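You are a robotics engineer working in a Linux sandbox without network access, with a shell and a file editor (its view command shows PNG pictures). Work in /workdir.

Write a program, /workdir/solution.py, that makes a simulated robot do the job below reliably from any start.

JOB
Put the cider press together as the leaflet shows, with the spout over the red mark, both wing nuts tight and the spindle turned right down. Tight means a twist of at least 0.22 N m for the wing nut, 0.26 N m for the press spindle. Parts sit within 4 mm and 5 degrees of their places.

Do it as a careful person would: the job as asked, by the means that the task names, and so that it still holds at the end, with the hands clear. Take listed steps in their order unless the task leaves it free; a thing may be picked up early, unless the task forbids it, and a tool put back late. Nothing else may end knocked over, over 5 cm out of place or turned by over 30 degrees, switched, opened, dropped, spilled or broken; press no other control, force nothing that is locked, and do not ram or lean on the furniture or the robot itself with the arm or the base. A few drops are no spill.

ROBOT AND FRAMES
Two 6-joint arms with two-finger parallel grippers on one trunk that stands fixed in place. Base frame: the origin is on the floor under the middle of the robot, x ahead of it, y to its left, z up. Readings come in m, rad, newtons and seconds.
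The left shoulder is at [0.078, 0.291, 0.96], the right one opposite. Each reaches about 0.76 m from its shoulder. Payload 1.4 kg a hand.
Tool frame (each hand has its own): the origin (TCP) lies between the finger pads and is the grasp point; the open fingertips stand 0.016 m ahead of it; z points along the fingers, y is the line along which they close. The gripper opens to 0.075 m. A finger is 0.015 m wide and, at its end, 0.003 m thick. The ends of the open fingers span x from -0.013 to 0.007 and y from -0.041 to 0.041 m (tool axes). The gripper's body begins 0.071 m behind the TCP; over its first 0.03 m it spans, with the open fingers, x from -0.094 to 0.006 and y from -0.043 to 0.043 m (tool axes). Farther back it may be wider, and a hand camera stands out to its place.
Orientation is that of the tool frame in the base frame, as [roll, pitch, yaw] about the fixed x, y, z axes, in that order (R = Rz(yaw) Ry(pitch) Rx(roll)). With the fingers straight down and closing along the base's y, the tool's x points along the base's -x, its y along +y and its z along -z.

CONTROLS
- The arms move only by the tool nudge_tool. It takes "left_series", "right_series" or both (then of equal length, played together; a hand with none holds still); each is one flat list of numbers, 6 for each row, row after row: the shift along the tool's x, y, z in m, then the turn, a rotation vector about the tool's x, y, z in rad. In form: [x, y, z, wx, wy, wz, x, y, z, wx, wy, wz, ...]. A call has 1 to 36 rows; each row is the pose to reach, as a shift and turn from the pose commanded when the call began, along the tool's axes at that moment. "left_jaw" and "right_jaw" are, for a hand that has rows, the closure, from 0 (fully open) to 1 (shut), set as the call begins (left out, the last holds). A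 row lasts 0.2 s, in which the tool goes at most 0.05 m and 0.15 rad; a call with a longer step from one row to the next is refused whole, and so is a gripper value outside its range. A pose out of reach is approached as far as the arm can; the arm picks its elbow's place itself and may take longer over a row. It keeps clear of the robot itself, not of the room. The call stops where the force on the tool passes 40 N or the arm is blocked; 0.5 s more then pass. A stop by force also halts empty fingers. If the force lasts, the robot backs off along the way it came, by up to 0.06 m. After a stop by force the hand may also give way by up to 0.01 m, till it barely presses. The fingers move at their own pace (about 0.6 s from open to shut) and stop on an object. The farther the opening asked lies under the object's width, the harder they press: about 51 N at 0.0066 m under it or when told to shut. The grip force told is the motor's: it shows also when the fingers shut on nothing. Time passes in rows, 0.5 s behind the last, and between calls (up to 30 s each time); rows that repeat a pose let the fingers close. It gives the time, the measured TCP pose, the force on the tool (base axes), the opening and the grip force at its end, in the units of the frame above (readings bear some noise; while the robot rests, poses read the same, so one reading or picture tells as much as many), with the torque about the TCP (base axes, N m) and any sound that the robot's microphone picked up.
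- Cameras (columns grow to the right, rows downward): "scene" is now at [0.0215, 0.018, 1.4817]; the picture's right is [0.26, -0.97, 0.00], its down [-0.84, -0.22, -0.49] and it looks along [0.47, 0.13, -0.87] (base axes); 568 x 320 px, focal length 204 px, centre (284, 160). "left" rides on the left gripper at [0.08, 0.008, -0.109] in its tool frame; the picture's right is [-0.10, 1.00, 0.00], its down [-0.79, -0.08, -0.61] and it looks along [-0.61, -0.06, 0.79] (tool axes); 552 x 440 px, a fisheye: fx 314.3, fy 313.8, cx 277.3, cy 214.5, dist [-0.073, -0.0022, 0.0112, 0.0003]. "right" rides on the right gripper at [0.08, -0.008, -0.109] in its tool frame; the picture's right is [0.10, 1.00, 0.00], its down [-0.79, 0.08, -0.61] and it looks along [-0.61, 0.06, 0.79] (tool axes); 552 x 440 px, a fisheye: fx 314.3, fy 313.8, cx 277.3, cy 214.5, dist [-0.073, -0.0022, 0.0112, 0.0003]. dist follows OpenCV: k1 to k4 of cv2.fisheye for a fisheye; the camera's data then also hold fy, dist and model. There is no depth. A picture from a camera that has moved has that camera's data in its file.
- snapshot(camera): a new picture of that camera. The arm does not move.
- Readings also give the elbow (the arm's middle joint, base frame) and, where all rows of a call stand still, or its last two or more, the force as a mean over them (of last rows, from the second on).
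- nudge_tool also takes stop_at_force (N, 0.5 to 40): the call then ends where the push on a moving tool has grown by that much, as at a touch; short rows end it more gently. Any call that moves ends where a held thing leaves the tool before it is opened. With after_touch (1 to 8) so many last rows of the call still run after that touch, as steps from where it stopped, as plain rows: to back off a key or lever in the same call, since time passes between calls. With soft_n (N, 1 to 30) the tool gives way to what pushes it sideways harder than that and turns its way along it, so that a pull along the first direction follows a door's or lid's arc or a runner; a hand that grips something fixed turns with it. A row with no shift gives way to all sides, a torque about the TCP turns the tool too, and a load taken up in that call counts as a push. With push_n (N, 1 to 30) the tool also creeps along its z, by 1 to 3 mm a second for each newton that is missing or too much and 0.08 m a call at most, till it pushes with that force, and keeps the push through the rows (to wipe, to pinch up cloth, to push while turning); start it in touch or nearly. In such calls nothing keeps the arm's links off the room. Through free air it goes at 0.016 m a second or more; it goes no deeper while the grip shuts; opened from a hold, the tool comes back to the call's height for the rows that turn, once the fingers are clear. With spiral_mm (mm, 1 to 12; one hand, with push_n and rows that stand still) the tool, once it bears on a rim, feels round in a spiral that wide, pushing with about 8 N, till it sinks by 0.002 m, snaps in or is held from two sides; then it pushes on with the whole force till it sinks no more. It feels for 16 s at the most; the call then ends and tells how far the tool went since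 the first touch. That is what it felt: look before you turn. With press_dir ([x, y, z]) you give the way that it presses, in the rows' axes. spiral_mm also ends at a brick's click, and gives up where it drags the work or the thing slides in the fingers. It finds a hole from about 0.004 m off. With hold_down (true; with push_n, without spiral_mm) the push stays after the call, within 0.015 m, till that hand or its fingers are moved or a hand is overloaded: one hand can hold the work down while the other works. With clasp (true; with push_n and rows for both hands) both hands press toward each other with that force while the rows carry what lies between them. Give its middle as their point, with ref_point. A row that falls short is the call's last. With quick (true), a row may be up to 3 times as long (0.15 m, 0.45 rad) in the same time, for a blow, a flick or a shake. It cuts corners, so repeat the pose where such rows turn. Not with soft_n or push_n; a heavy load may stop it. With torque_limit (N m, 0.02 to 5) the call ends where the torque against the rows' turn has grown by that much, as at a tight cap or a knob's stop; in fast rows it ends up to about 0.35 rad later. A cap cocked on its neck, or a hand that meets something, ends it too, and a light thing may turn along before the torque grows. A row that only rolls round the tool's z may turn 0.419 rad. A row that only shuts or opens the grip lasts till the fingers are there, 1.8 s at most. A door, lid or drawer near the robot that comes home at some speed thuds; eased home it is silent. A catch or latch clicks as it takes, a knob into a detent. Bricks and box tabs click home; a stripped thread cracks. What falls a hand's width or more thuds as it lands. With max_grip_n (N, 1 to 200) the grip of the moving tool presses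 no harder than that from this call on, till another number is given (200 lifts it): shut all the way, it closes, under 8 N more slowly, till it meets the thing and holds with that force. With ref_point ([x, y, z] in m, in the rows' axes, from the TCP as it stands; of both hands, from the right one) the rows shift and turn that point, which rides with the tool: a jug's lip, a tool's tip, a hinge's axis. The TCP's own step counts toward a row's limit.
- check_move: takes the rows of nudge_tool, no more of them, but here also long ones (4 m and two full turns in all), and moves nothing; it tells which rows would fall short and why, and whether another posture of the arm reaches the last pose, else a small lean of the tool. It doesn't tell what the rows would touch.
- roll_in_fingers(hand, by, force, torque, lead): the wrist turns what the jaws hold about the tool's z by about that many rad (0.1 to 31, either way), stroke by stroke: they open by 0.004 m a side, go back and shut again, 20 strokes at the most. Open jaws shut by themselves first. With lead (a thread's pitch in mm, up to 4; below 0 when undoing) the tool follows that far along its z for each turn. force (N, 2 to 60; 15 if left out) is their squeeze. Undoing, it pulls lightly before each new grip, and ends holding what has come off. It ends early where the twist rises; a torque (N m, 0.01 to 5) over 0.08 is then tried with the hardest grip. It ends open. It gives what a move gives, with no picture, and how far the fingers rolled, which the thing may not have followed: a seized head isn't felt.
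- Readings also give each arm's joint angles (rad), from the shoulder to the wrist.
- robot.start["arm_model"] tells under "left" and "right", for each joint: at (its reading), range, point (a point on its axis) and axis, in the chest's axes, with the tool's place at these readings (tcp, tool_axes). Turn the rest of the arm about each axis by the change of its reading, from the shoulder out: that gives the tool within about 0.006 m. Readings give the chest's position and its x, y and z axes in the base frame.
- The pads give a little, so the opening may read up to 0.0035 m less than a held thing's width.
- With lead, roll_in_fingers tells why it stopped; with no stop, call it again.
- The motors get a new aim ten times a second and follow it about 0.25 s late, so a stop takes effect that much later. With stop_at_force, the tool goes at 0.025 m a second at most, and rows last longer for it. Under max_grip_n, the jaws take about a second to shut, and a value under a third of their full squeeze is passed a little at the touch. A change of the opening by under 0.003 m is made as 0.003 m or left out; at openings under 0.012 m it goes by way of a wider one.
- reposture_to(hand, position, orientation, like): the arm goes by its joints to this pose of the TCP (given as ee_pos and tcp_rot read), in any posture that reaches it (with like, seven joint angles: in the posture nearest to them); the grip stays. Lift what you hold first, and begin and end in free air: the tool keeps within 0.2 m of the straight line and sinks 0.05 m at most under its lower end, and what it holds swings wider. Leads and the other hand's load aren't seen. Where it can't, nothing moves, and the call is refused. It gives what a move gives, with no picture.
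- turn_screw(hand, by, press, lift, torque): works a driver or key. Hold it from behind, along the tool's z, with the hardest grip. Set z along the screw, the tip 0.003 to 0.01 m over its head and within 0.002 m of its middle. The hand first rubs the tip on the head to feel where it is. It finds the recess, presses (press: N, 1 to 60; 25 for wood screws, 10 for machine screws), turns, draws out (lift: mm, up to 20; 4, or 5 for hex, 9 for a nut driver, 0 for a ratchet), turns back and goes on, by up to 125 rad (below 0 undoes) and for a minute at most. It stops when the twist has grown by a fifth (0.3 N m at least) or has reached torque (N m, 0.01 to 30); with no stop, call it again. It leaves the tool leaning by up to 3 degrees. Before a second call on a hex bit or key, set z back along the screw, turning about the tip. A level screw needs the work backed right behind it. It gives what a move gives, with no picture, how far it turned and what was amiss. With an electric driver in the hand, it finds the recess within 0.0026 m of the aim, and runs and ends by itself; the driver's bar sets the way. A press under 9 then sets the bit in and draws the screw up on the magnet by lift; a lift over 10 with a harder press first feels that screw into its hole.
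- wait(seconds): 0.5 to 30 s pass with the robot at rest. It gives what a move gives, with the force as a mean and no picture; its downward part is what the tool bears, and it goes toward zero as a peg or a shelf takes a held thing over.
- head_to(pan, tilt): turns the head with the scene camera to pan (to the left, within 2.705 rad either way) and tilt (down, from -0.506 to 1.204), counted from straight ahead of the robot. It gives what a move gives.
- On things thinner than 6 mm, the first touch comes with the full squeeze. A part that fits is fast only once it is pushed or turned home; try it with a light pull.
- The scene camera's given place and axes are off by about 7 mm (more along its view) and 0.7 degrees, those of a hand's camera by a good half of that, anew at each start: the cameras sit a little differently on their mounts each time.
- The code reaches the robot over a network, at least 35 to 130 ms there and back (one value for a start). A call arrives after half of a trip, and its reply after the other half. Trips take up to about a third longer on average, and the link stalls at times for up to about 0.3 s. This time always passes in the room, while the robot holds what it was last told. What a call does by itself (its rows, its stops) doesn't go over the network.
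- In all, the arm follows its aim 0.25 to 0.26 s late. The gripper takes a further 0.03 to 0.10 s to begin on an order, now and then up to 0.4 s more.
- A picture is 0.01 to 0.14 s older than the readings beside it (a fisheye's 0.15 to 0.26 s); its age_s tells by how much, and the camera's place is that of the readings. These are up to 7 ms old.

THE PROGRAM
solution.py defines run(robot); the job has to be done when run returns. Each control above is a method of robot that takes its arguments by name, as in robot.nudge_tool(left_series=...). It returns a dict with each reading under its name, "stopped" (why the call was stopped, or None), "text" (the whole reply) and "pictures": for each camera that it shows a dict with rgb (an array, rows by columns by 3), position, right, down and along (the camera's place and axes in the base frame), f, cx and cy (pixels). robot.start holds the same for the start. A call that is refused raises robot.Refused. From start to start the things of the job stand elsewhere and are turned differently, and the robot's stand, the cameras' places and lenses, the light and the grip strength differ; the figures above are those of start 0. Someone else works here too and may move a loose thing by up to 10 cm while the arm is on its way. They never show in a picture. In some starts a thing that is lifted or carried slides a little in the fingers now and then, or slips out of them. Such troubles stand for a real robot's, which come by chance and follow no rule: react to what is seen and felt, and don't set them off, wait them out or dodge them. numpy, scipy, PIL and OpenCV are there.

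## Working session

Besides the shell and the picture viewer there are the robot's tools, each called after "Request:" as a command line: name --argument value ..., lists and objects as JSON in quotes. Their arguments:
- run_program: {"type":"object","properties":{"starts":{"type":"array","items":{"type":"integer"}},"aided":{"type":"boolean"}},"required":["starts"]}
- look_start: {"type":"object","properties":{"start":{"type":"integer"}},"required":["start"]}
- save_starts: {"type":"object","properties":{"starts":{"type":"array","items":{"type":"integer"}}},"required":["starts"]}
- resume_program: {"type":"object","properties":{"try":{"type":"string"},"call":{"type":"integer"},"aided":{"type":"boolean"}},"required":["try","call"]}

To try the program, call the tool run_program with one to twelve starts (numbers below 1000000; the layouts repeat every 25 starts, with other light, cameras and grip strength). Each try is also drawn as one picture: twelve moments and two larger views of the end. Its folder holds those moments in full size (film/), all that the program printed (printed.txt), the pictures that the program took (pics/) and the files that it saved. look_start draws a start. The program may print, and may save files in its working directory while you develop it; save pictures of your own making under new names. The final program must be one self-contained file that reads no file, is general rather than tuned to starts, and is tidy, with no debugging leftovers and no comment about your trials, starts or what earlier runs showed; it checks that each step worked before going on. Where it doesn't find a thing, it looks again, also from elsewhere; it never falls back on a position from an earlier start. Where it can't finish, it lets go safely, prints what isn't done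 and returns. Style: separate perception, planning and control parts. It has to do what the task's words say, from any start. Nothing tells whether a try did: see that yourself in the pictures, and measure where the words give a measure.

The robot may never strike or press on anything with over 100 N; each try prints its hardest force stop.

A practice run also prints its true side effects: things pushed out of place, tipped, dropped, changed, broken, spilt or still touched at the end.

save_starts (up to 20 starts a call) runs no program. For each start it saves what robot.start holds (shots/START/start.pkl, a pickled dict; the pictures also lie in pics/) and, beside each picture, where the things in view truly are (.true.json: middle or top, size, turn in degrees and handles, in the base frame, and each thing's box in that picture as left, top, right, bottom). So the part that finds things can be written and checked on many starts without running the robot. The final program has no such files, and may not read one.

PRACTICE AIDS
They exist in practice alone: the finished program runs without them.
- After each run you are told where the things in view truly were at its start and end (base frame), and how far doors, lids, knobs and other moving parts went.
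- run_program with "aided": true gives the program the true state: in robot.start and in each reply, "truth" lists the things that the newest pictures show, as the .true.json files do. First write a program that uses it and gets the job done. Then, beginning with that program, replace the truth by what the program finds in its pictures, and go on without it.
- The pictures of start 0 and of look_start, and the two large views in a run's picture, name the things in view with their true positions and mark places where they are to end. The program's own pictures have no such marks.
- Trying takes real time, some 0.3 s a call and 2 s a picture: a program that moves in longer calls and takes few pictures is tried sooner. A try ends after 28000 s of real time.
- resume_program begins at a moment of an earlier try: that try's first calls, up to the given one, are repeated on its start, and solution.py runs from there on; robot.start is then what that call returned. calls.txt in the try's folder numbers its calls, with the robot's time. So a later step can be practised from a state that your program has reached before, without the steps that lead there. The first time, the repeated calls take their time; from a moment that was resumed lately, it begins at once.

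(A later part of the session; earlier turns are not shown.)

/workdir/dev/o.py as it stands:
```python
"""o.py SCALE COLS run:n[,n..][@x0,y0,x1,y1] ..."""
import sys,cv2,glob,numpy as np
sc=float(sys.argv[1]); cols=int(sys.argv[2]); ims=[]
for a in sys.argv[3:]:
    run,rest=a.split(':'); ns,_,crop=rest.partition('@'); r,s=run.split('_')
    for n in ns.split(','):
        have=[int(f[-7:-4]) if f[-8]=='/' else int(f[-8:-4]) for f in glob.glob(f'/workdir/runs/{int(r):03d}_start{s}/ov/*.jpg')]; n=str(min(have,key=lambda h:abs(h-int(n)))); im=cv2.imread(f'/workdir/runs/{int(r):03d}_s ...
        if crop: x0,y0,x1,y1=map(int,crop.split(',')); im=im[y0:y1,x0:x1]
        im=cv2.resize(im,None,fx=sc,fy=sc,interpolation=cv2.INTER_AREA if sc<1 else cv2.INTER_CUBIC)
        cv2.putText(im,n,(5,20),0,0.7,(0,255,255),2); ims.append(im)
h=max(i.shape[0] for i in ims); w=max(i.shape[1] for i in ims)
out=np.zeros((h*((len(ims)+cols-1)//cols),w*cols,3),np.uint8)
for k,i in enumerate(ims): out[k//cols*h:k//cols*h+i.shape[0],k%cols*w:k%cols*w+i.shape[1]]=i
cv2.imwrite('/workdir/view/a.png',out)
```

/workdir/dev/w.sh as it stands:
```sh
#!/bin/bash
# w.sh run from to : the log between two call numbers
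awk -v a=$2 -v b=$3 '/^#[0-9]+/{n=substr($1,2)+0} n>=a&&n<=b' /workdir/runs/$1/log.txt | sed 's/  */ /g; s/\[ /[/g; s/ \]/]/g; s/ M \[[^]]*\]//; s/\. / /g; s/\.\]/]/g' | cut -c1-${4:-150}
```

```bash
cd /workdir && cat src/20_perception.py
```

```text
# ======================================================================== perception

WORKPLACE = np.array([(0.14, -0.45), (0.9, 0.66)])      # the corners of the area in which things are looked for
CELL = 0.002


def grid(area, step, z):
    x, y = np.mgrid[area[0, 0]:area[1, 0]:step, area[0, 1]:area[1, 1]:step]
    return np.stack([x, y, np.full_like(x, z)], -1)


class Picture:
    """A camera's picture, with the strength of its edges in each direction."""

    def __init__(self, data):
        self.rgb = np.ascontiguousarray(data["rgb"])
        self.focal = np.array([data["f"], data.get("fy", data["f"])], float)
        self.centre = np.array([data["cx"], data["cy"]], float)
        self.dist = np.asarray(data["dist"], float) if data.get("model") == "fisheye" else None
        axes = np.array([data["right"], data["down"], data["along"]], float).T
        self.given = pose(Rotation.from_matrix(axes).as_matrix(), data["position"])
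        image = cv2.GaussianBlur(self.rgb.astype(np.float32), (0, 0), 0.6)
        level = cv2.GaussianBlur(image.mean(2), (0, 0), 6) + 25
        gx, gy = (cv2.Scharr(image, cv2.CV_32F, *d) / (32 * level[..., None]) for d in ((1, 0), (0, 1)))
        self.sharp = np.dstack([(gx * gx).mean(2), (gx * gy).mean(2), (gy * gy).mean(2)])
        self.soft = 2 * cv2.GaussianBlur(self.sharp, (0, 0), 1.5)
        self.pose, self.maps = self.given, {}
        self.usable = np.zeros(level.shape, bool)
        self.usable[3:-3, 3:-3] = True
        if self.dist is not None:
            v, u = np.indices(level.shape)
            self.usable &= np.hypot(u - self.centre[0], v - self.centre[1]) < 0.93 * self.focal[0]

    def project(self, X):
        """Pixels of points given in the camera's axes."""
        if self.dist is None:
            return X[..., :2] / np.maximum(X[..., 2:], 1e-3) * self.focal + self.centre
        r = np.hypot(X[..., 0], X[..., 1]) + 1e-9
        angle = np.minimum(np.arctan2(r, X[..., 2]), 1.6)
        a2, k = angle * angle, self.dist
        scale = angle * (1 + a2 * (k[0] + a2 * (k[1] + a2 * (k[2] + a2 * k[3])))) / r
        return X[..., :2] * scale[..., None] * self.focal + self.centre

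    def rays(self, pixels):
        xy = (np.asarray(pixels, float) - self.centre) / self.focal
        if self.dist is not None:
            xy = cv2.fisheye.undistortPoints(xy.reshape(-1, 1, 2), np.eye(3), self.dist).reshape(xy.shape)
        return unit(np.concatenate([xy, np.ones_like(xy[..., :1])], -1))

    def leave_out(self, shape, eye_pose, grow):
        """Bars the pixels that a shape covers; eye_pose is the camera's pose in the shape's axes."""
        height, width = self.usable.shape
        v, u = np.mgrid[0:height:2, 0:width:2] + 0.5
        far = apply(eye_pose, self.rays(np.stack([u, v], -1).reshape(-1, 2)))
        covered = shape.hides(eye_pose[:3, 3], far, grow).reshape(u.shape)
        self.usable &= ~covered.repeat(2, 0).repeat(2, 1)[:height, :width]

    def shows(self, pixels):
        u, v = np.rint(pixels[..., 0]).astype(int), np.rint(pixels[..., 1]).astype(int)
        return self.usable[np.clip(v, 0, self.usable.shape[0] - 1), np.clip(u, 0, self.usable.shape[1] - 1)]

    def strength(self, pixels, normal, soft=False):
        """Contrast across the given directions, less that along them."""
        J = cv2.remap(self.soft if soft else self.sharp, pixels.astype(np.float32), None, cv2.INTER_LINEAR)
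        nx, ny = normal[..., 0].astype(np.float32), normal[..., 1].astype(np.float32)
        across = np.maximum(J[..., 0] * nx * nx + 2 * J[..., 1] * nx * ny + J[..., 2] * ny * ny, 0)
        return np.maximum(np.sqrt(across) - 0.7 * np.sqrt(np.maximum(J[..., 0] + J[..., 2] - across, 0)), 0)

    def normals(self, X, tangent):
        pixels = self.project(X)
        along = unit(self.project(X + 1e-4 * tangent) - pixels)
        return pixels, np.stack([-along[..., 1], along[..., 0]], -1)

    def locate(self, X):
        """Pixels of points given in the base frame."""
        return self.project(apply(inv(self.pose), X))

    def tints(self, pixels):
        """The logarithms of red over blue and of red over green."""
        rgb = cv2.remap(self.rgb, pixels.reshape(1, -1, 2).astype(np.float32), None, cv2.INTER_LINEAR) + 4.0
        return np.log(rgb[0, :, :1] / rgb[0, :, :0:-1]).reshape(pixels.shape)

    def painted(self, kind, poses):
        """For each pose, the share of a part's least matching colour that the picture bears out, by the table's grey."""
        table = self.locate(grid(WORKPLACE, 0.02, TABLE))
        grey = np.percentile(self.tints(table[self.shows(table)]), 35, 0) if self.shows(table).sum() > 20 else 0
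        shares = []
        for colour, points in PAINT[kind]:
            pixels = self.locate(apply(poses, points))
            warm, red = np.moveaxis(self.tints(pixels) - grey, -1, 0)
            fits = dict(red=red > 0.4, wood=(warm > 0.22) & (red < 0.5), grey=warm < 0.3)[colour]
            shares.append(np.where(self.shows(pixels), fits, 0.5).mean(1))
        return np.min(shares, 0)

    def covers(self, area):
        """The corners of that part of an area which the picture shows from near enough; None if there is none."""
        X = grid(area, 0.01, TABLE)
        X = X[self.shows(self.locate(X)) & (norm(X - self.pose[:3, 3]) < (0.65 if self.dist is not None else 2))]
        return np.array([X[:, :2].min(0), X[:, :2].max(0)]) if len(X) > 10 else None

    def edge_maps(self, area, height, cell):
        """How clearly, from 0 to 255, the picture shows a level edge at that height: a map for each of eight directions."""
        key = area.tobytes(), height, cell
        if key not in self.maps:
            pixels = self.locate(grid(area, CELL, height)).astype(np.float32)
            dx, dy = np.gradient(pixels, axis=(0, 1))
            shown, self.maps[key] = self.shows(pixels), []
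            for angle in np.arange(8, dtype=np.float32) * np.pi / 8:
                along = np.cos(angle) * dx + np.sin(angle) * dy
                strength = self.strength(pixels, along[..., ::-1] * np.float32([-1, 1]) / (cv2.magnitude(*cv2.split(along))[..., None] + 1e-9))
                clear = np.where(shown, 255 * strength ** 2 / (strength ** 2 + 0.025 ** 2), 50).astype(np.uint8)
                clear = cv2.blur(cv2.dilate(clear, np.ones((cell // 2 * 2 + 1,) * 2)), (2 * cell - 1,) * 2)
                self.maps[key].append(clear[::cell, ::cell].astype(np.uint16))
        return self.maps[key]


class Outline:
    """The edges of a shape that a picture should show when the shape has about the pose M in the camera's axes."""

    def __init__(self, picture, shape, M, others=()):
        self.picture, self.shape = picture, shape
        eye = inv(M)[:3, 3]
        X, tangent = shape.edges(eye)
        seen = picture.shows(picture.project(apply(M, X)))
        X, tangent = X[seen], tangent[seen]
        seen = ~shape.hides(eye, X)
        for other, N in others:
            a, b = apply(M, shape.middle), apply(N, other.middle)
            if norm(unit(a) - unit(b)) < 1.2 * (shape.radius / norm(a) + other.radius / norm(b)):
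                seen &= ~other.hides(inv(N)[:3, 3], apply(inv(N) @ M, X), -0.0002)
        self.X, self.tangent = X[seen], tangent[seen]

    def __len__(self):
        return len(self.X)

    def match(self, M, reach):
        """For each sample: its pixel and normal, the offset of the likeliest edge within reach, and its weight."""
        pixels, normal = self.picture.normals(apply(M, self.X), self.tangent @ M[:3, :3].T)
        steps = np.arange(-reach - 0.5, reach + 0.51, 0.5)
        profile = self.picture.strength(pixels[:, None] + steps[:, None] * normal[:, None], normal[:, None])
        inner = profile[:, 1:-1]
        clear = ((inner > profile[:, :-2]) & (inner >= profile[:, 2:])) * inner ** 2 / (inner ** 2 + 0.02 ** 2)
        k = (clear * inner ** 0.25 * np.exp(-0.5 * (steps[1:-1] / (0.6 * reach)) ** 2)).argmax(1)
        i = np.arange(len(k))
        a, b, c = profile[i, k], profile[i, k + 1], profile[i, k + 2]
        offset = steps[k + 1] + 0.25 * (a - c) / np.minimum(a - 2 * b + c, -1e-9)
        return pixels, normal, np.where(clear[i, k] > 0, offset, 0), clear[i, k]

    def support(self, M):
        """The share of the outline that lies on edges of the picture."""
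        if len(self) < 8:
            return 0.0
        _, _, offset, weight = self.match(M, 1.5)
        return float((weight * np.exp(-0.5 * (offset / 0.7) ** 2)).mean())

    def normal_equations(self, M, reach):
        """Information matrix and vector for a twist of the shape in its own axes."""
        pixels, normal, offset, weight = self.match(M, reach)
        nudged = self.picture.project(apply(M, self.X[None] + 1e-5 * np.eye(3)[:, None]))
        slope = ((nudged - pixels) * normal).sum(-1).T / 1e-5
        J = np.hstack([slope, np.cross(self.X, slope)])
        weight = weight / (1 + (offset / (0.4 * reach)) ** 2) ** 2 / 1.2 ** 2
        H, g = J.T @ (J * weight[:, None]), J.T @ (weight * offset)
        view = apply(M, self.shape.middle) @ M[:3, :3]
        bias = np.diag([(0.0006 * norm(view)) ** 2] * 3 + [(0.0008 * norm(view) / self.shape.radius) ** 2] * 3)
        bias[:3, :3] += np.outer(view, view) * (0.0008 * norm(view) / self.shape.radius) ** 2
        about = adjoint(pose(p=self.shape.middle))
        damping = np.linalg.inv(np.eye(6) + H @ about @ bias @ about.T)
        return damping @ H, damping @ g

    def refine(self, M, covariance, reaches=(4, 3, 2, 1.5)):
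        """The pose near M that fits the picture best, moving only as the covariance allows."""
        root, moved = matrix_root(covariance), np.zeros(6)
        for reach in reaches if len(self) >= 8 else ():
            H, g = self.normal_equations(M @ from_twist(root @ moved), reach)
            moved += np.linalg.solve(np.eye(6) + root.T @ H @ root, root.T @ g - moved)
        return M @ from_twist(root @ moved)


def search_twists(picture, X, tangent, M, covariance, keep=4, draws=3000):
    """Tries random twists of edge samples that have the pose M; returns the few that meet the most edges."""
    thin = max(1, len(X) // 120)
    X, tangent = X[::thin], tangent[::thin]
    _, normal = picture.normals(apply(M, X), tangent @ M[:3, :3].T)
    rng, root = np.random.default_rng(0), matrix_root(covariance)

    def score(draws, soft):
        pixels = picture.project(apply(M @ from_twist(draws @ root.T), X))
        strength = picture.strength(pixels, normal[None], soft) * picture.shows(pixels)
        return (strength / (strength + 0.03)).mean(1) - 0.003 * (draws ** 2).sum(1)

    tried = 1.2 * rng.standard_normal((draws, 6)) * np.minimum(np.arange(draws) / 100, 1)[:, None]
    best = tried[np.argsort(-score(tried, True))[:3 * keep]]
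    for scale, soft in ((0.25, True), (0.1, False)):
        near = best[:, None] + scale * rng.standard_normal((80, 6)) * (np.arange(80) > 0)[:, None]
        scores = score(near.reshape(-1, 6), soft).reshape(len(best), -1)
        best = near[np.arange(len(best)), scores.argmax(1)][np.argsort(-scores.max(1))]
    return best[:keep] @ root.T


def sweep(picture, shape, lie, area, count=150):
    """Lays the upper edges of a shape over every place and yaw in an area. Returns the best poses and their scores."""
    cell, above = int(shape.radius / CELL / 35) + 1, apply(inv(lie), 10 * EZ)
    X, tangent = shape.edges(above)
    X, tangent, seen = apply(lie, X), tangent @ lie[:3, :3].T, ~shape.hides(above, X)
    X, tangent = (v[seen & (np.abs(tangent[:, 2]) < 0.5)] for v in (X, tangent))
    few = np.unique((X / max(shape.radius / 10, CELL)).round(), axis=0, return_index=True)[1][:250]
    X, heading, step, margin = X[few], np.arctan2(tangent[few, 1], tangent[few, 0]), cell * CELL, 36
    area = area + margin * step * np.array([[-1], [1]])
    maps = [picture.edge_maps(area, TABLE + 2 * CELL * round(z / (2 * CELL)), cell) for z in X[:, 2]]
    rows, columns = np.array(maps[0][0].shape) - 2 * margin
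    best, yaws = np.zeros((2, rows, columns), np.uint16)
    for yaw in range(0, 360, 5):
        cells = (apply(turn(EZ, yaw * DEG), X)[:, :2] / step).round().astype(int) + margin
        total = np.zeros_like(best)
        for (i, j), level, direction in zip(cells, maps, ((heading / DEG + yaw) / 22.5).round().astype(int) % 8):
            total += level[direction][i:i + rows, j:j + columns]
        yaws[total > best], best = yaw, np.maximum(total, best)
    peaks = np.argwhere(best >= cv2.dilate(best, np.ones((7, 7))))
    peaks = tuple(peaks[np.argsort(-1.0 * best[tuple(peaks.T)])[:count]].T)
    x, y = area[0][:, None] + (np.array(peaks) + margin) * step
    return upright(x, y, TABLE, yaws[peaks] * DEG) @ lie, best[peaks] / 255 / len(X)


def pixel_spread(picture, X, M, covariance):
    """How far, in pixels, the points may lie from where they are expected."""
    X = X[::max(1, len(X) // 20)]
    moved = picture.project(apply(M @ from_twist(matrix_root(covariance).T), X)) - picture.project(apply(M, X))
    return float(np.sqrt((moved ** 2).sum((0, 2)).mean()))


def find_mount(side, nominal, pictures):
    """Where the hand's camera truly sits on the gripper, from pictures of the open fingers."""
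    M = inv(nominal)
    shape = finger_outline(side, nominal[:3, 3])
    outlines = [Outline(picture, shape, M) for picture in pictures]
    view = nominal[:3, 2]
    loose = np.diag([0.003 ** 2] * 3 + [0.0] * 3)
    loose[:3, :3] += 0.005 ** 2 * np.outer(view, view)
    fits = []
    for outline in outlines:
        for twist in search_twists(outline.picture, outline.X, outline.tangent, M, loose, keep=3):
            fits.append(outline.refine(M @ from_twist(twist), loose))
    M = max(fits, key=lambda fit: sum(outline.support(fit) for outline in outlines))
    for reach in (2, 1.5, 1.5):
        H, g = map(sum, zip(*(outline.normal_equations(M, reach) for outline in outlines)))
        M = M @ pose(p=np.linalg.solve(H[:3, :3] + np.eye(3), g[:3]))
    return inv(M)


class Body:
    """A thing on the table or in a hand. While a hand holds it, its pose is given in that tool's axes."""

    def __init__(self, kind, block):
        self.kind, self.shape, self.block = kind, SHAPES[kind], block
        self.pose, self.hand, self.width = None, None, None     # the width is the one between the fingers
        self.support = None         # how well the last picture bore the pose out; None if it didn't show the thing
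        self.fitted = kind == "frame"   # whether it is part of the press by now
        self.sure, self.misses = False, 0   # whether it has been found from two places, and how often that failed
        self.may_be_tipped = kind == "spindle"

    @property
    def level_axes(self):
        """The base frame's axes at the middle of the thing, which lies at rest."""
        return pose(p=apply(self.pose, self.shape.middle))


def resting(lateral, yaw, height=0.0001, tilt=0.001):
    """The spread of the pose of a thing that stands on something."""
< truncated lines 272-320 >
...      return self.tool(body.hand) @ body.pose if body.hand else body.pose

    def put(self, body, T, spread=np.zeros(6), base=None):
        """Forgets what was known of the body's pose and starts again from this one, which may hang on another body's."""
        body.pose, body.hand = T, None
        self.covariance[body.block] = self.covariance[:, body.block] = 0
        if base:
            A = adjoint(inv(T) @ base.pose)
            self.covariance[body.block] = A @ self.covariance[base.block]
            self.covariance[:, body.block] = self.covariance[:, base.block] @ A.T
        self.loosen(body, spread)

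    def lay(self, body, T, spread, base=None):
        """Puts the body at rest. If it lies tipped, it may also have rolled."""
        self.put(body, T, spread, base)
        self.loosen(body, np.array([0, 0, 0, 0.02, 0, 0.15]) * (tilt_of(T) > 0.5), np.eye(4))

    def loosen(self, body, spread, axes=None):
        """Adds to the spread of the body's pose: in level axes, or in others that are given in the body's own."""
        A = adjoint(inv(body.pose) @ body.level_axes if axes is None else axes)
        self.covariance[body.block, body.block] += A @ np.diag(np.square(spread)) @ A.T

    def take(self, body, side, grasp):
        """The fingers have shut on the body, and so have centred and squared it between them."""
        miss = to_twist(inv(self.tool(side)) @ body.pose @ grasp.pose) * [1, 0, 1, 0, 1, 0]
        self.put(body, from_twist(miss) @ inv(grasp.pose), [0.0003] * 3 + [0.008] * 3)
        body.hand, body.width, body.fitted, body.may_be_tipped = side, grasp.width, False, True
        self.slide(body, 0.001, 0.03)

    def slide(self, body, distance, angle):
        """Allows for a held body's sliding along the pads. A thin wall can also cock between them."""
        cocking = angle if body.kind in VESSELS else 0.1 * angle
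        self.loosen(body, [distance, 0.1 * distance, distance, cocking, angle, cocking], inv(body.pose) @ shift(z=0.008))

    def shake(self, body, spread):
        """Allows for a shift of the body; the parts of the press shift together."""
        slope = np.zeros((len(self.covariance), 6))
        for other in self.known():
            if other is body or (other.fitted and body.fitted):
                slope[other.block] = adjoint(inv(other.pose) @ body.level_axes)
        self.covariance += slope @ np.diag(np.square(spread)) @ slope.T

    def jostle(self, lateral):
        """Allows for a shift of the press, and for one that large of each part that lies loose in it."""
        self.shake(self["frame"], resting(0.0007, 0.007))
        for body in self.known():
            if body.fitted and body.kind in STACK:
                self.loosen(body, resting(lateral, 0.5 * lateral / body.shape.radius + 0.005 * (body.kind == "block")))

    def arm_moved(self, side, q, opening):
        """Takes new readings. Joints that have turned may have taken up their slack the other way."""
        if side in self.joints:
            kept = np.exp(-np.abs(q - self.joints[side]) / 0.02)
            slack = np.arange(len(self.covariance))[self.blocks[side]][Kinematics.SLACK]
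            self.arms[side].faults[Kinematics.SLACK] *= kept
            self.covariance[slack] *= kept[:, None]
            self.covariance[:, slack] *= kept
            self.covariance[slack, slack] += (1 - kept ** 2) * Kinematics.FAULT_SPREAD[Kinematics.SLACK] ** 2
        self.joints[side], self.openings[side] = q, opening

    def camera(self, name, picture):
        """The camera's pose, and how its twist depends on the filter's state."""
        slope = np.zeros((6, len(self.covariance)))
        if name == "scene":
            slope[:, self.blocks[name]] = np.eye(6)
            return picture.given @ self.head_fault, slope
        arm = self.arms[name]
        trials = arm.faults + 1e-6 * np.eye(len(arm.faults) + 1, len(arm.faults), -1)
        poses = arm.true_chain(self.joints[name], trials)[-1] @ self.mounts[name]
        slope[:, self.blocks[name]] = to_twist(inv(poses[0]) @ poses[1:]).T / 1e-6
        return poses[0], slope

    def expected(self, name, picture):
        """For each known body: its pose in the camera's axes, and how its twist depends on the filter's state."""
        C, camera_slope = self.camera(name, picture)
        result = {}
        for body in self.known():
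            M = inv(self.mounts[name]) @ body.pose if body.hand == name else inv(C) @ self.place_of(body)
            slope = -adjoint(inv(M)) @ camera_slope * (body.hand != name)
            slope[:, body.block] += np.eye(6)
            result[body] = M, slope
        return result

    def _correct(self, step):
        for side, arm in self.arms.items():
            arm.faults = arm.faults + step[self.blocks[side]]
        self.head_fault = self.head_fault @ from_twist(step[self.blocks["scene"]])
        for body in self.known():
            body.pose = body.pose @ from_twist(step[body.block])

    def _outline(self, picture, body, M, expected):
        others = [(other.shape, N) for other, (N, _) in expected.items() if other is not body]
        return Outline(picture, body.shape, M, others)

    def _best_fit(self, picture, body, expected):
        """The body's best pose in the picture within what the filter allows, with its outline and support."""
        M, slope = expected[body]
        covariance = slope @ self.covariance @ slope.T
        outline = self._outline(picture, body, M, expected)
        if len(outline) < 20:
            return M, outline, None
        spread = pixel_spread(picture, outline.X, M, covariance)
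        twists = [np.zeros(6)]
        if spread > 1.2:
            draws = int(np.clip(150 * spread ** 2, 500, 12000))
            twists += list(search_twists(picture, outline.X, outline.tangent, M, covariance, draws=draws))
        fits = [outline.refine(M @ from_twist(twist), covariance, (3, 2, 1.5)) for twist in twists]
        M = max(fits, key=outline.support)
        if spread > 3:
            outline = self._outline(picture, body, M, expected)
        M = outline.refine(M, covariance, (2, 1.5, 1.5))
        return M, outline, outline.support(M)

    def try_fit(self, name, picture, body):
        """The outline and the support of the body's best pose in the picture; nothing is learnt from it."""
        _, outline, support = self._best_fit(picture, body, self.expected(name, picture))
        return outline, support or 0.0

    def calibrated(self, name, picture):
        """Whether it is known well enough where the camera looks."""
        slope = self.camera(name, picture)[1][3:]
        return np.trace(slope @ self.covariance @ slope.T) < 0.025 ** 2

    def snapshot(self):
        return (self.covariance.copy(), self.head_fault, [arm.faults for arm in self.arms.values()],
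                [body.pose for body in self.bodies])

    def return_to(self, snapshot):
        self.covariance, self.head_fault, faults, poses = snapshot
        for arm, arm_faults in zip(self.arms.values(), faults):
            arm.faults = arm_faults
        for body, T in zip(self.bodies, poses):
            body.pose = T

    def doubt(self, name, picture, body, spread=None):
        """Allows for a larger shift of the body, or for one of this spread, if the picture fits clearly better so."""
        expected, kept = self.expected(name, picture), self.covariance.copy()
        near = self._best_fit(picture, body, expected)[2]
        if spread is not None:
            self.loosen(body, spread)
        elif body.hand:
            self.slide(body, 0.004, 0.12)
        else:
            self.shake(body, resting(0.005, 0.002 / body.shape.radius + 0.02))
        wide = self._best_fit(picture, body, expected)[2]
        lead = dict(pad=0.15, spindle=0.15, nut=0.1).get(body.kind, 0.02) if body.hand else 0.07
        if near is None or wide is None or wide < max(near + lead, self.AGREES):
            self.covariance = kept

    def choose(self, name, picture, body, poses, spread, base=None):
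        """Starts the body anew from whichever of the poses the picture bears out best; the first has the benefit of doubt."""
        supports = []
        for T in poses:
            self.put(body, T, spread, base)
            supports.append(self.try_fit(name, picture, body)[1] + 0.04 * (not supports))
        self.put(body, poses[np.argmax(supports)], spread, base)

    def observe(self, name, picture, doubted=(), only=None):
        """Fits the known things to a picture one by one, best known and largest first, and learns from each fit."""
        for body in doubted:
            self.doubt(name, picture, body)
        expected = self.expected(name, picture)

        def rank(body):
            M, slope = expected[body]
            own = np.sqrt(np.trace(self.covariance[body.block, body.block][:3, :3]))
            return (own + 0.003) * norm(apply(M, body.shape.middle)) / body.shape.radius + (body.kind == "leaflet")

        for body in only or sorted(expected, key=rank):
            body.support = None
            M, slope = expected[body]
            small = body.shape.radius < 0.03 * norm(apply(M, body.shape.middle))
            if small or body.hand not in (None, name) or (body.kind == "platform" and name != "scene"):
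                continue
            fit, outline, body.support = self._best_fit(picture, body, expected)
            if body.support is None or body.support < self.AGREES:
                continue
            H, g = outline.normal_equations(fit, 1.5)
            spread = self.covariance @ slope.T
            gain = spread @ np.linalg.inv(np.eye(6) + H @ slope @ spread)
            self._correct(gain @ (g + H @ to_twist(inv(M) @ fit)))
            self.covariance -= gain @ H @ spread.T
            self.covariance = (self.covariance + self.covariance.T) / 2
            expected = self.expected(name, picture)
        picture.pose = self.camera(name, picture)[0]


class Finder:
    """Finds the things whose places aren't known."""

    def __init__(self, world):
        self.world = world
        self.riders = {}        # the fitted parts of a frame that is being looked for, with their poses on it

    def forget(self, body):
        if body.kind == "frame" and body.pose is not None:
            self.riders = {other: inv(body.pose) @ other.pose for other in self.world.known() if other.fitted}
            for other in self.riders:
                other.pose = None
        body.pose, body.sure, body.misses, body.fitted = None, False, 0, body.kind == "frame"

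    def guess(self, body, T):
        """Starts the body from a rough pose. An upright spindle may stand higher, in its rest."""
        height = 0.004 if body.kind == "spindle" and tilt_of(T) < 0.5 else 0.0003
        self.world.lay(body, T, resting(0.002 + 0.015 * body.shape.radius, min(0.15, 0.008 / body.shape.radius), height, 0.002))
        for other, ride in self.riders.items() if body.kind == "frame" else ():
            if other is not body:
                self.world.put(other, T @ ride, resting(0.001, 0.03), body)

    def view(self, picture, body, poses):
        """For each pose: whether the picture would show the body well, clear of the known things, and their overlap."""
        X, eye = apply(poses, body.shape.bulk).reshape(-1, 3), picture.pose[:3, 3]
        hidden, inside, overlap = np.zeros((3, len(X)), bool)
        for other in self.world.known():
            if other is not body and not (other.fitted and body.fitted):
                local, e = (apply(inv(self.world.place_of(other)), v) for v in (X, eye))
                hidden |= other.shape.hides(e, local)
                inside |= other.shape.distance(local) < -0.002 - 0.02 * ((body.kind, other.kind) == ("spindle", "rest"))
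                overlap |= other.shape.hides(e, 2 * local - e, 0.004) & (other.kind != "rest")
        shown, hidden, inside, overlap = (v.reshape(len(poses), len(body.shape.bulk)).mean(1) for v in (
            picture.shows(picture.locate(X)), hidden, inside, overlap))
        size = picture.focal[0] * body.shape.radius / norm(poses[:, :3, 3] - eye)
        return (shown > 0.8) & (hidden < 0.4) & (inside < 0.1) & (size > 13.5), overlap

    def detect(self, name, picture, body, area):
        """Starts the body from the pose in which the picture shows it clearly, if there is one in the area."""
        lies = lies_of(body.kind)[:None if body.may_be_tipped else 1]
        poses, scores = map(np.concatenate, zip(*(sweep(picture, body.shape, lie, area) for lie in lies)))
        turns = dict(frame=2, pan=4).get(body.kind, 1)
        poses = (poses[np.argsort(-scores), None] @ turn(EZ, np.arange(turns) * 2 * np.pi / turns)).reshape(-1, 4, 4)
        poses = poses[picture.painted(body.kind, poses) > 0.45]
        good, overlap = self.view(picture, body, poses)
        best, most = None, 0
        for i in sorted(np.flatnonzero(good), key=lambda i: overlap[i] > 0.5)[:8]:
            self.guess(body, poses[i])
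            outline, support = self.world.try_fit(name, picture, body)
            merit = support - 0.25 * overlap[i] * (body.shape.radius < 0.06)
            if merit > CLEARLY[body.kind] and (merit - 0.3) * np.sqrt(len(outline)) > most:
                best, most = poses[i], (merit - 0.3) * np.sqrt(len(outline))
        self.forget(body)
        if best is not None:
            self.guess(body, best)
            self.world.observe(name, picture, only=[body])
        return best is not None

    def confirm(self, name, picture, body):
        """Finds the body afresh. If it is where it was seen before, it is sure; if it stays unseen, it is given up."""
        world, middle = self.world, apply(body.pose, body.shape.middle)
        before, kept, misses = body.pose, world.snapshot(), body.misses + picture.shows(picture.locate(middle))
        area = picture.covers(middle[:2] + np.array([[-0.03], [0.03]]))
        if area is not None and self.view(picture, body, before[None])[0][0]:
            self.forget(body)
            found = self.detect(name, picture, body, area)
            if found and body.shape.apart(inv(before) @ body.pose) > 0.01:
                return
            world.return_to(kept)
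            body.sure, misses = found, misses + 2
        body.misses = misses
        if misses > 4 and not body.sure:
            self.forget(body)

    def search(self, name, picture):
        """Learns from the known things in a picture, checks the unsure ones, and looks for the missing ones."""
        world = self.world
        world.observe(name, picture)
        area = picture.covers(WORKPLACE)
        for body in world.bodies if area is not None and world.calibrated(name, picture) else ():
            if body.pose is not None and not body.sure and name != "scene":
                self.confirm(name, picture, body)
            if body.pose is None and not body.sure:
                body.sure = self.detect(name, picture, body, area) and body.kind == "leaflet"
```

```bash
cd /workdir && dev/w.sh 022_start111 26 38 | grep "^#"; python3 dev/o.py 0.55 3 022_start111:30,32,35 022_start102:66,68,740
```

```text
#26 122s r n16 [-123.9 476.6 152.4] [-57.1 11 45.3] {'jaw': 0.0} F [-7 2 1] w 75.0 
#28 138s r n16 [-81.8 -121.8 -490.8] [56.6 -10.4 -45.4] {'jaw': 0.0} F [2 -2 1] w 75.0 
#29 144s l n22 [71.4 -630.4 249.1] [30.4 -21.1 -50] {'jaw': 0.66} F [-2 1 0] w 25.3 
#31 154s l n35 [-65 -48.2 -97.5] [-41.8 -8.2 -136] {'jaw': 0.0} F [-7 2 -2] w 75.0 
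#33 169s l n36 [68.6 -40.6 -47.4] [-3.5 16.3 129] {'jaw': 0.0} F [9 0 0] w 75.0 
#34 170s l n3 [35.4 42.4 20.3] [-3 2.9 3.9] {'jaw': 0.0} F [-2 0 0] w 75.0 
#36 180s l n33 [212.1 36.1 -60.1] [13.6 30.1 -145.9] {'jaw': 0.0} F [6 -5 1] w 75.0 
#38 191s l n19 [282.6 -361.3 -127.4] [26.5 30 -97.2] {'jaw': 0.75} F [4 -1 -2] w 19.5 Traceback (most recent call last):
  File "/workdir/dev/o.py", line 7, in <module>
    have=[int(f[-7:-4]) if f[-8]=='/' else int(f[-8:-4]) for f in glob.glob(f'/workdir/runs/{int(r):03d}_start{s}/ov/*.jpg')]; n=str(min(have,key=lambda h:abs(h-int(n)))); im=cv2.imread(f'/workdir/runs/{int(r):03d}_start{s}/ov/{int(n):03d}.jpg')
                                                                                                                                     ~~~^^^^^^^^^^^^^^^^^^^^^^^^^^^^^^^^^
ValueError: min() iterable argument is empty
```

View /workdir/view/a.png

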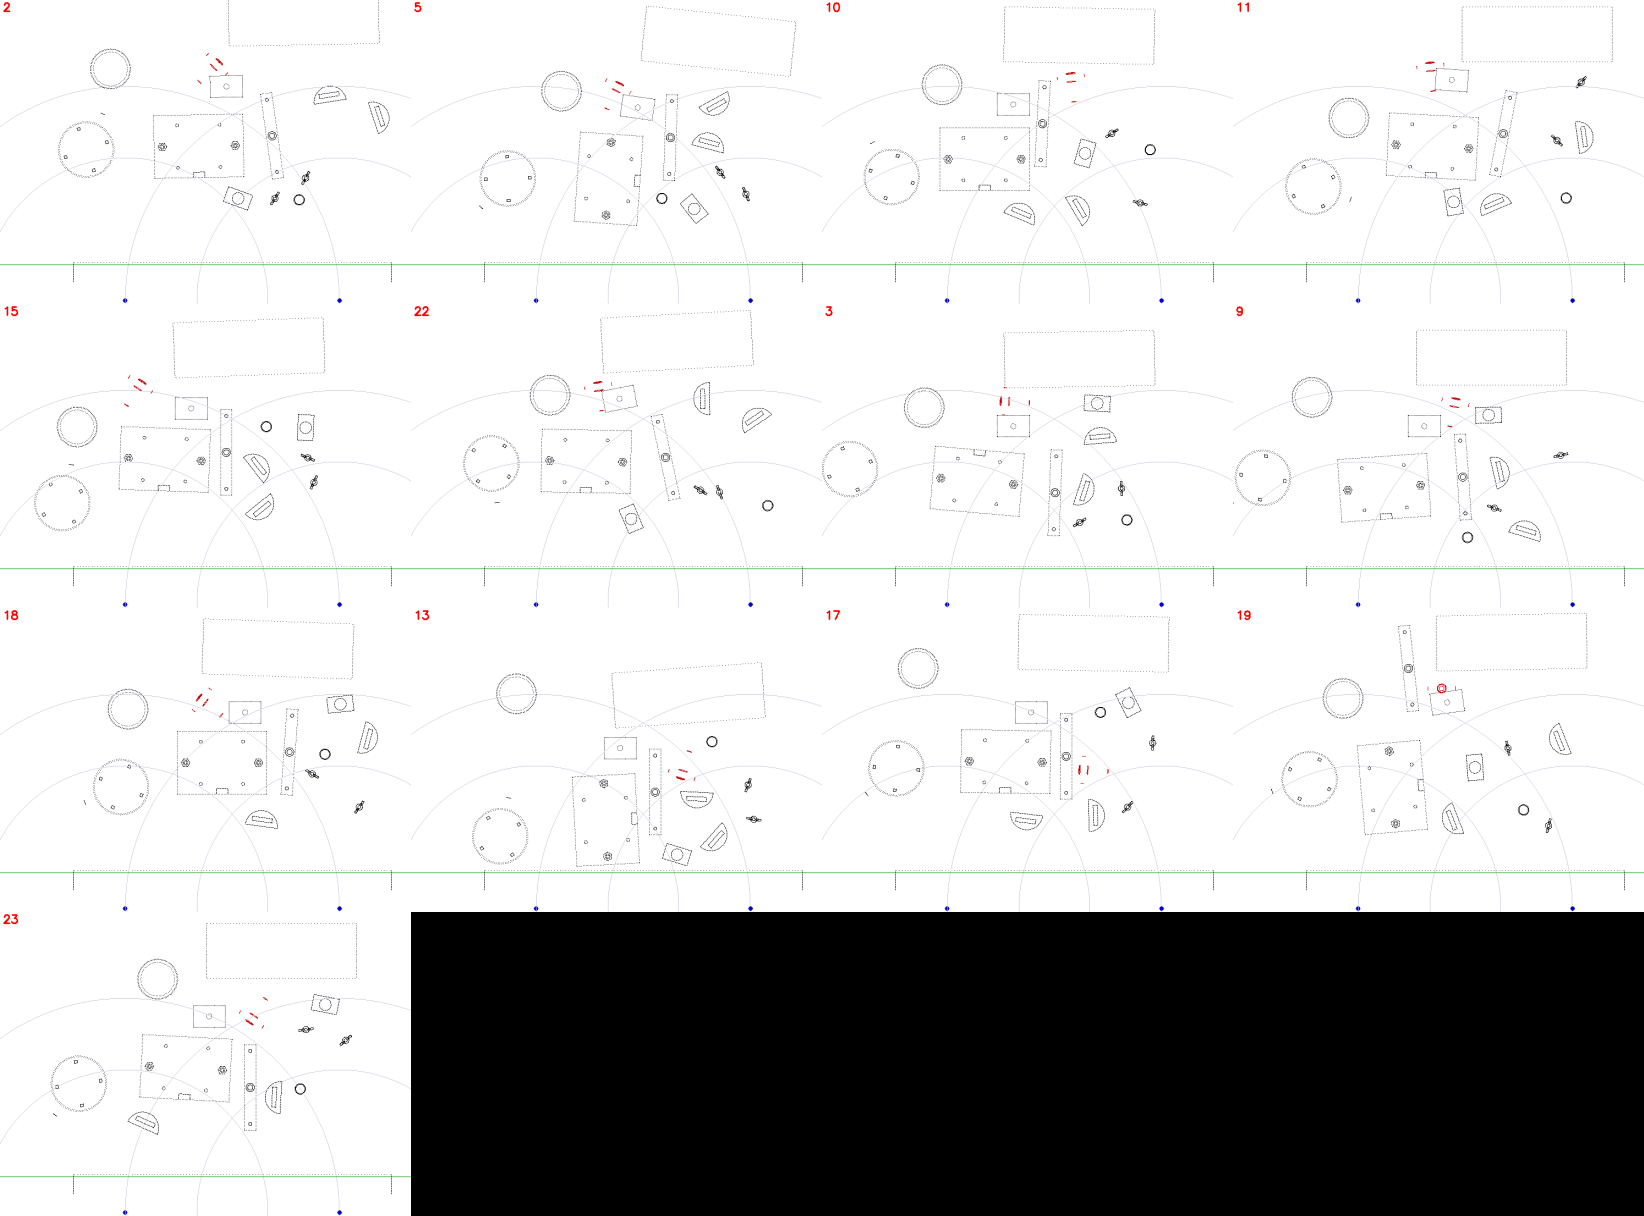

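```bash
cd /workdir && python3 dev/o.py 0.55 3 22_111:30,32,35 22_102:66,68,740
```

```text
(no output)
```

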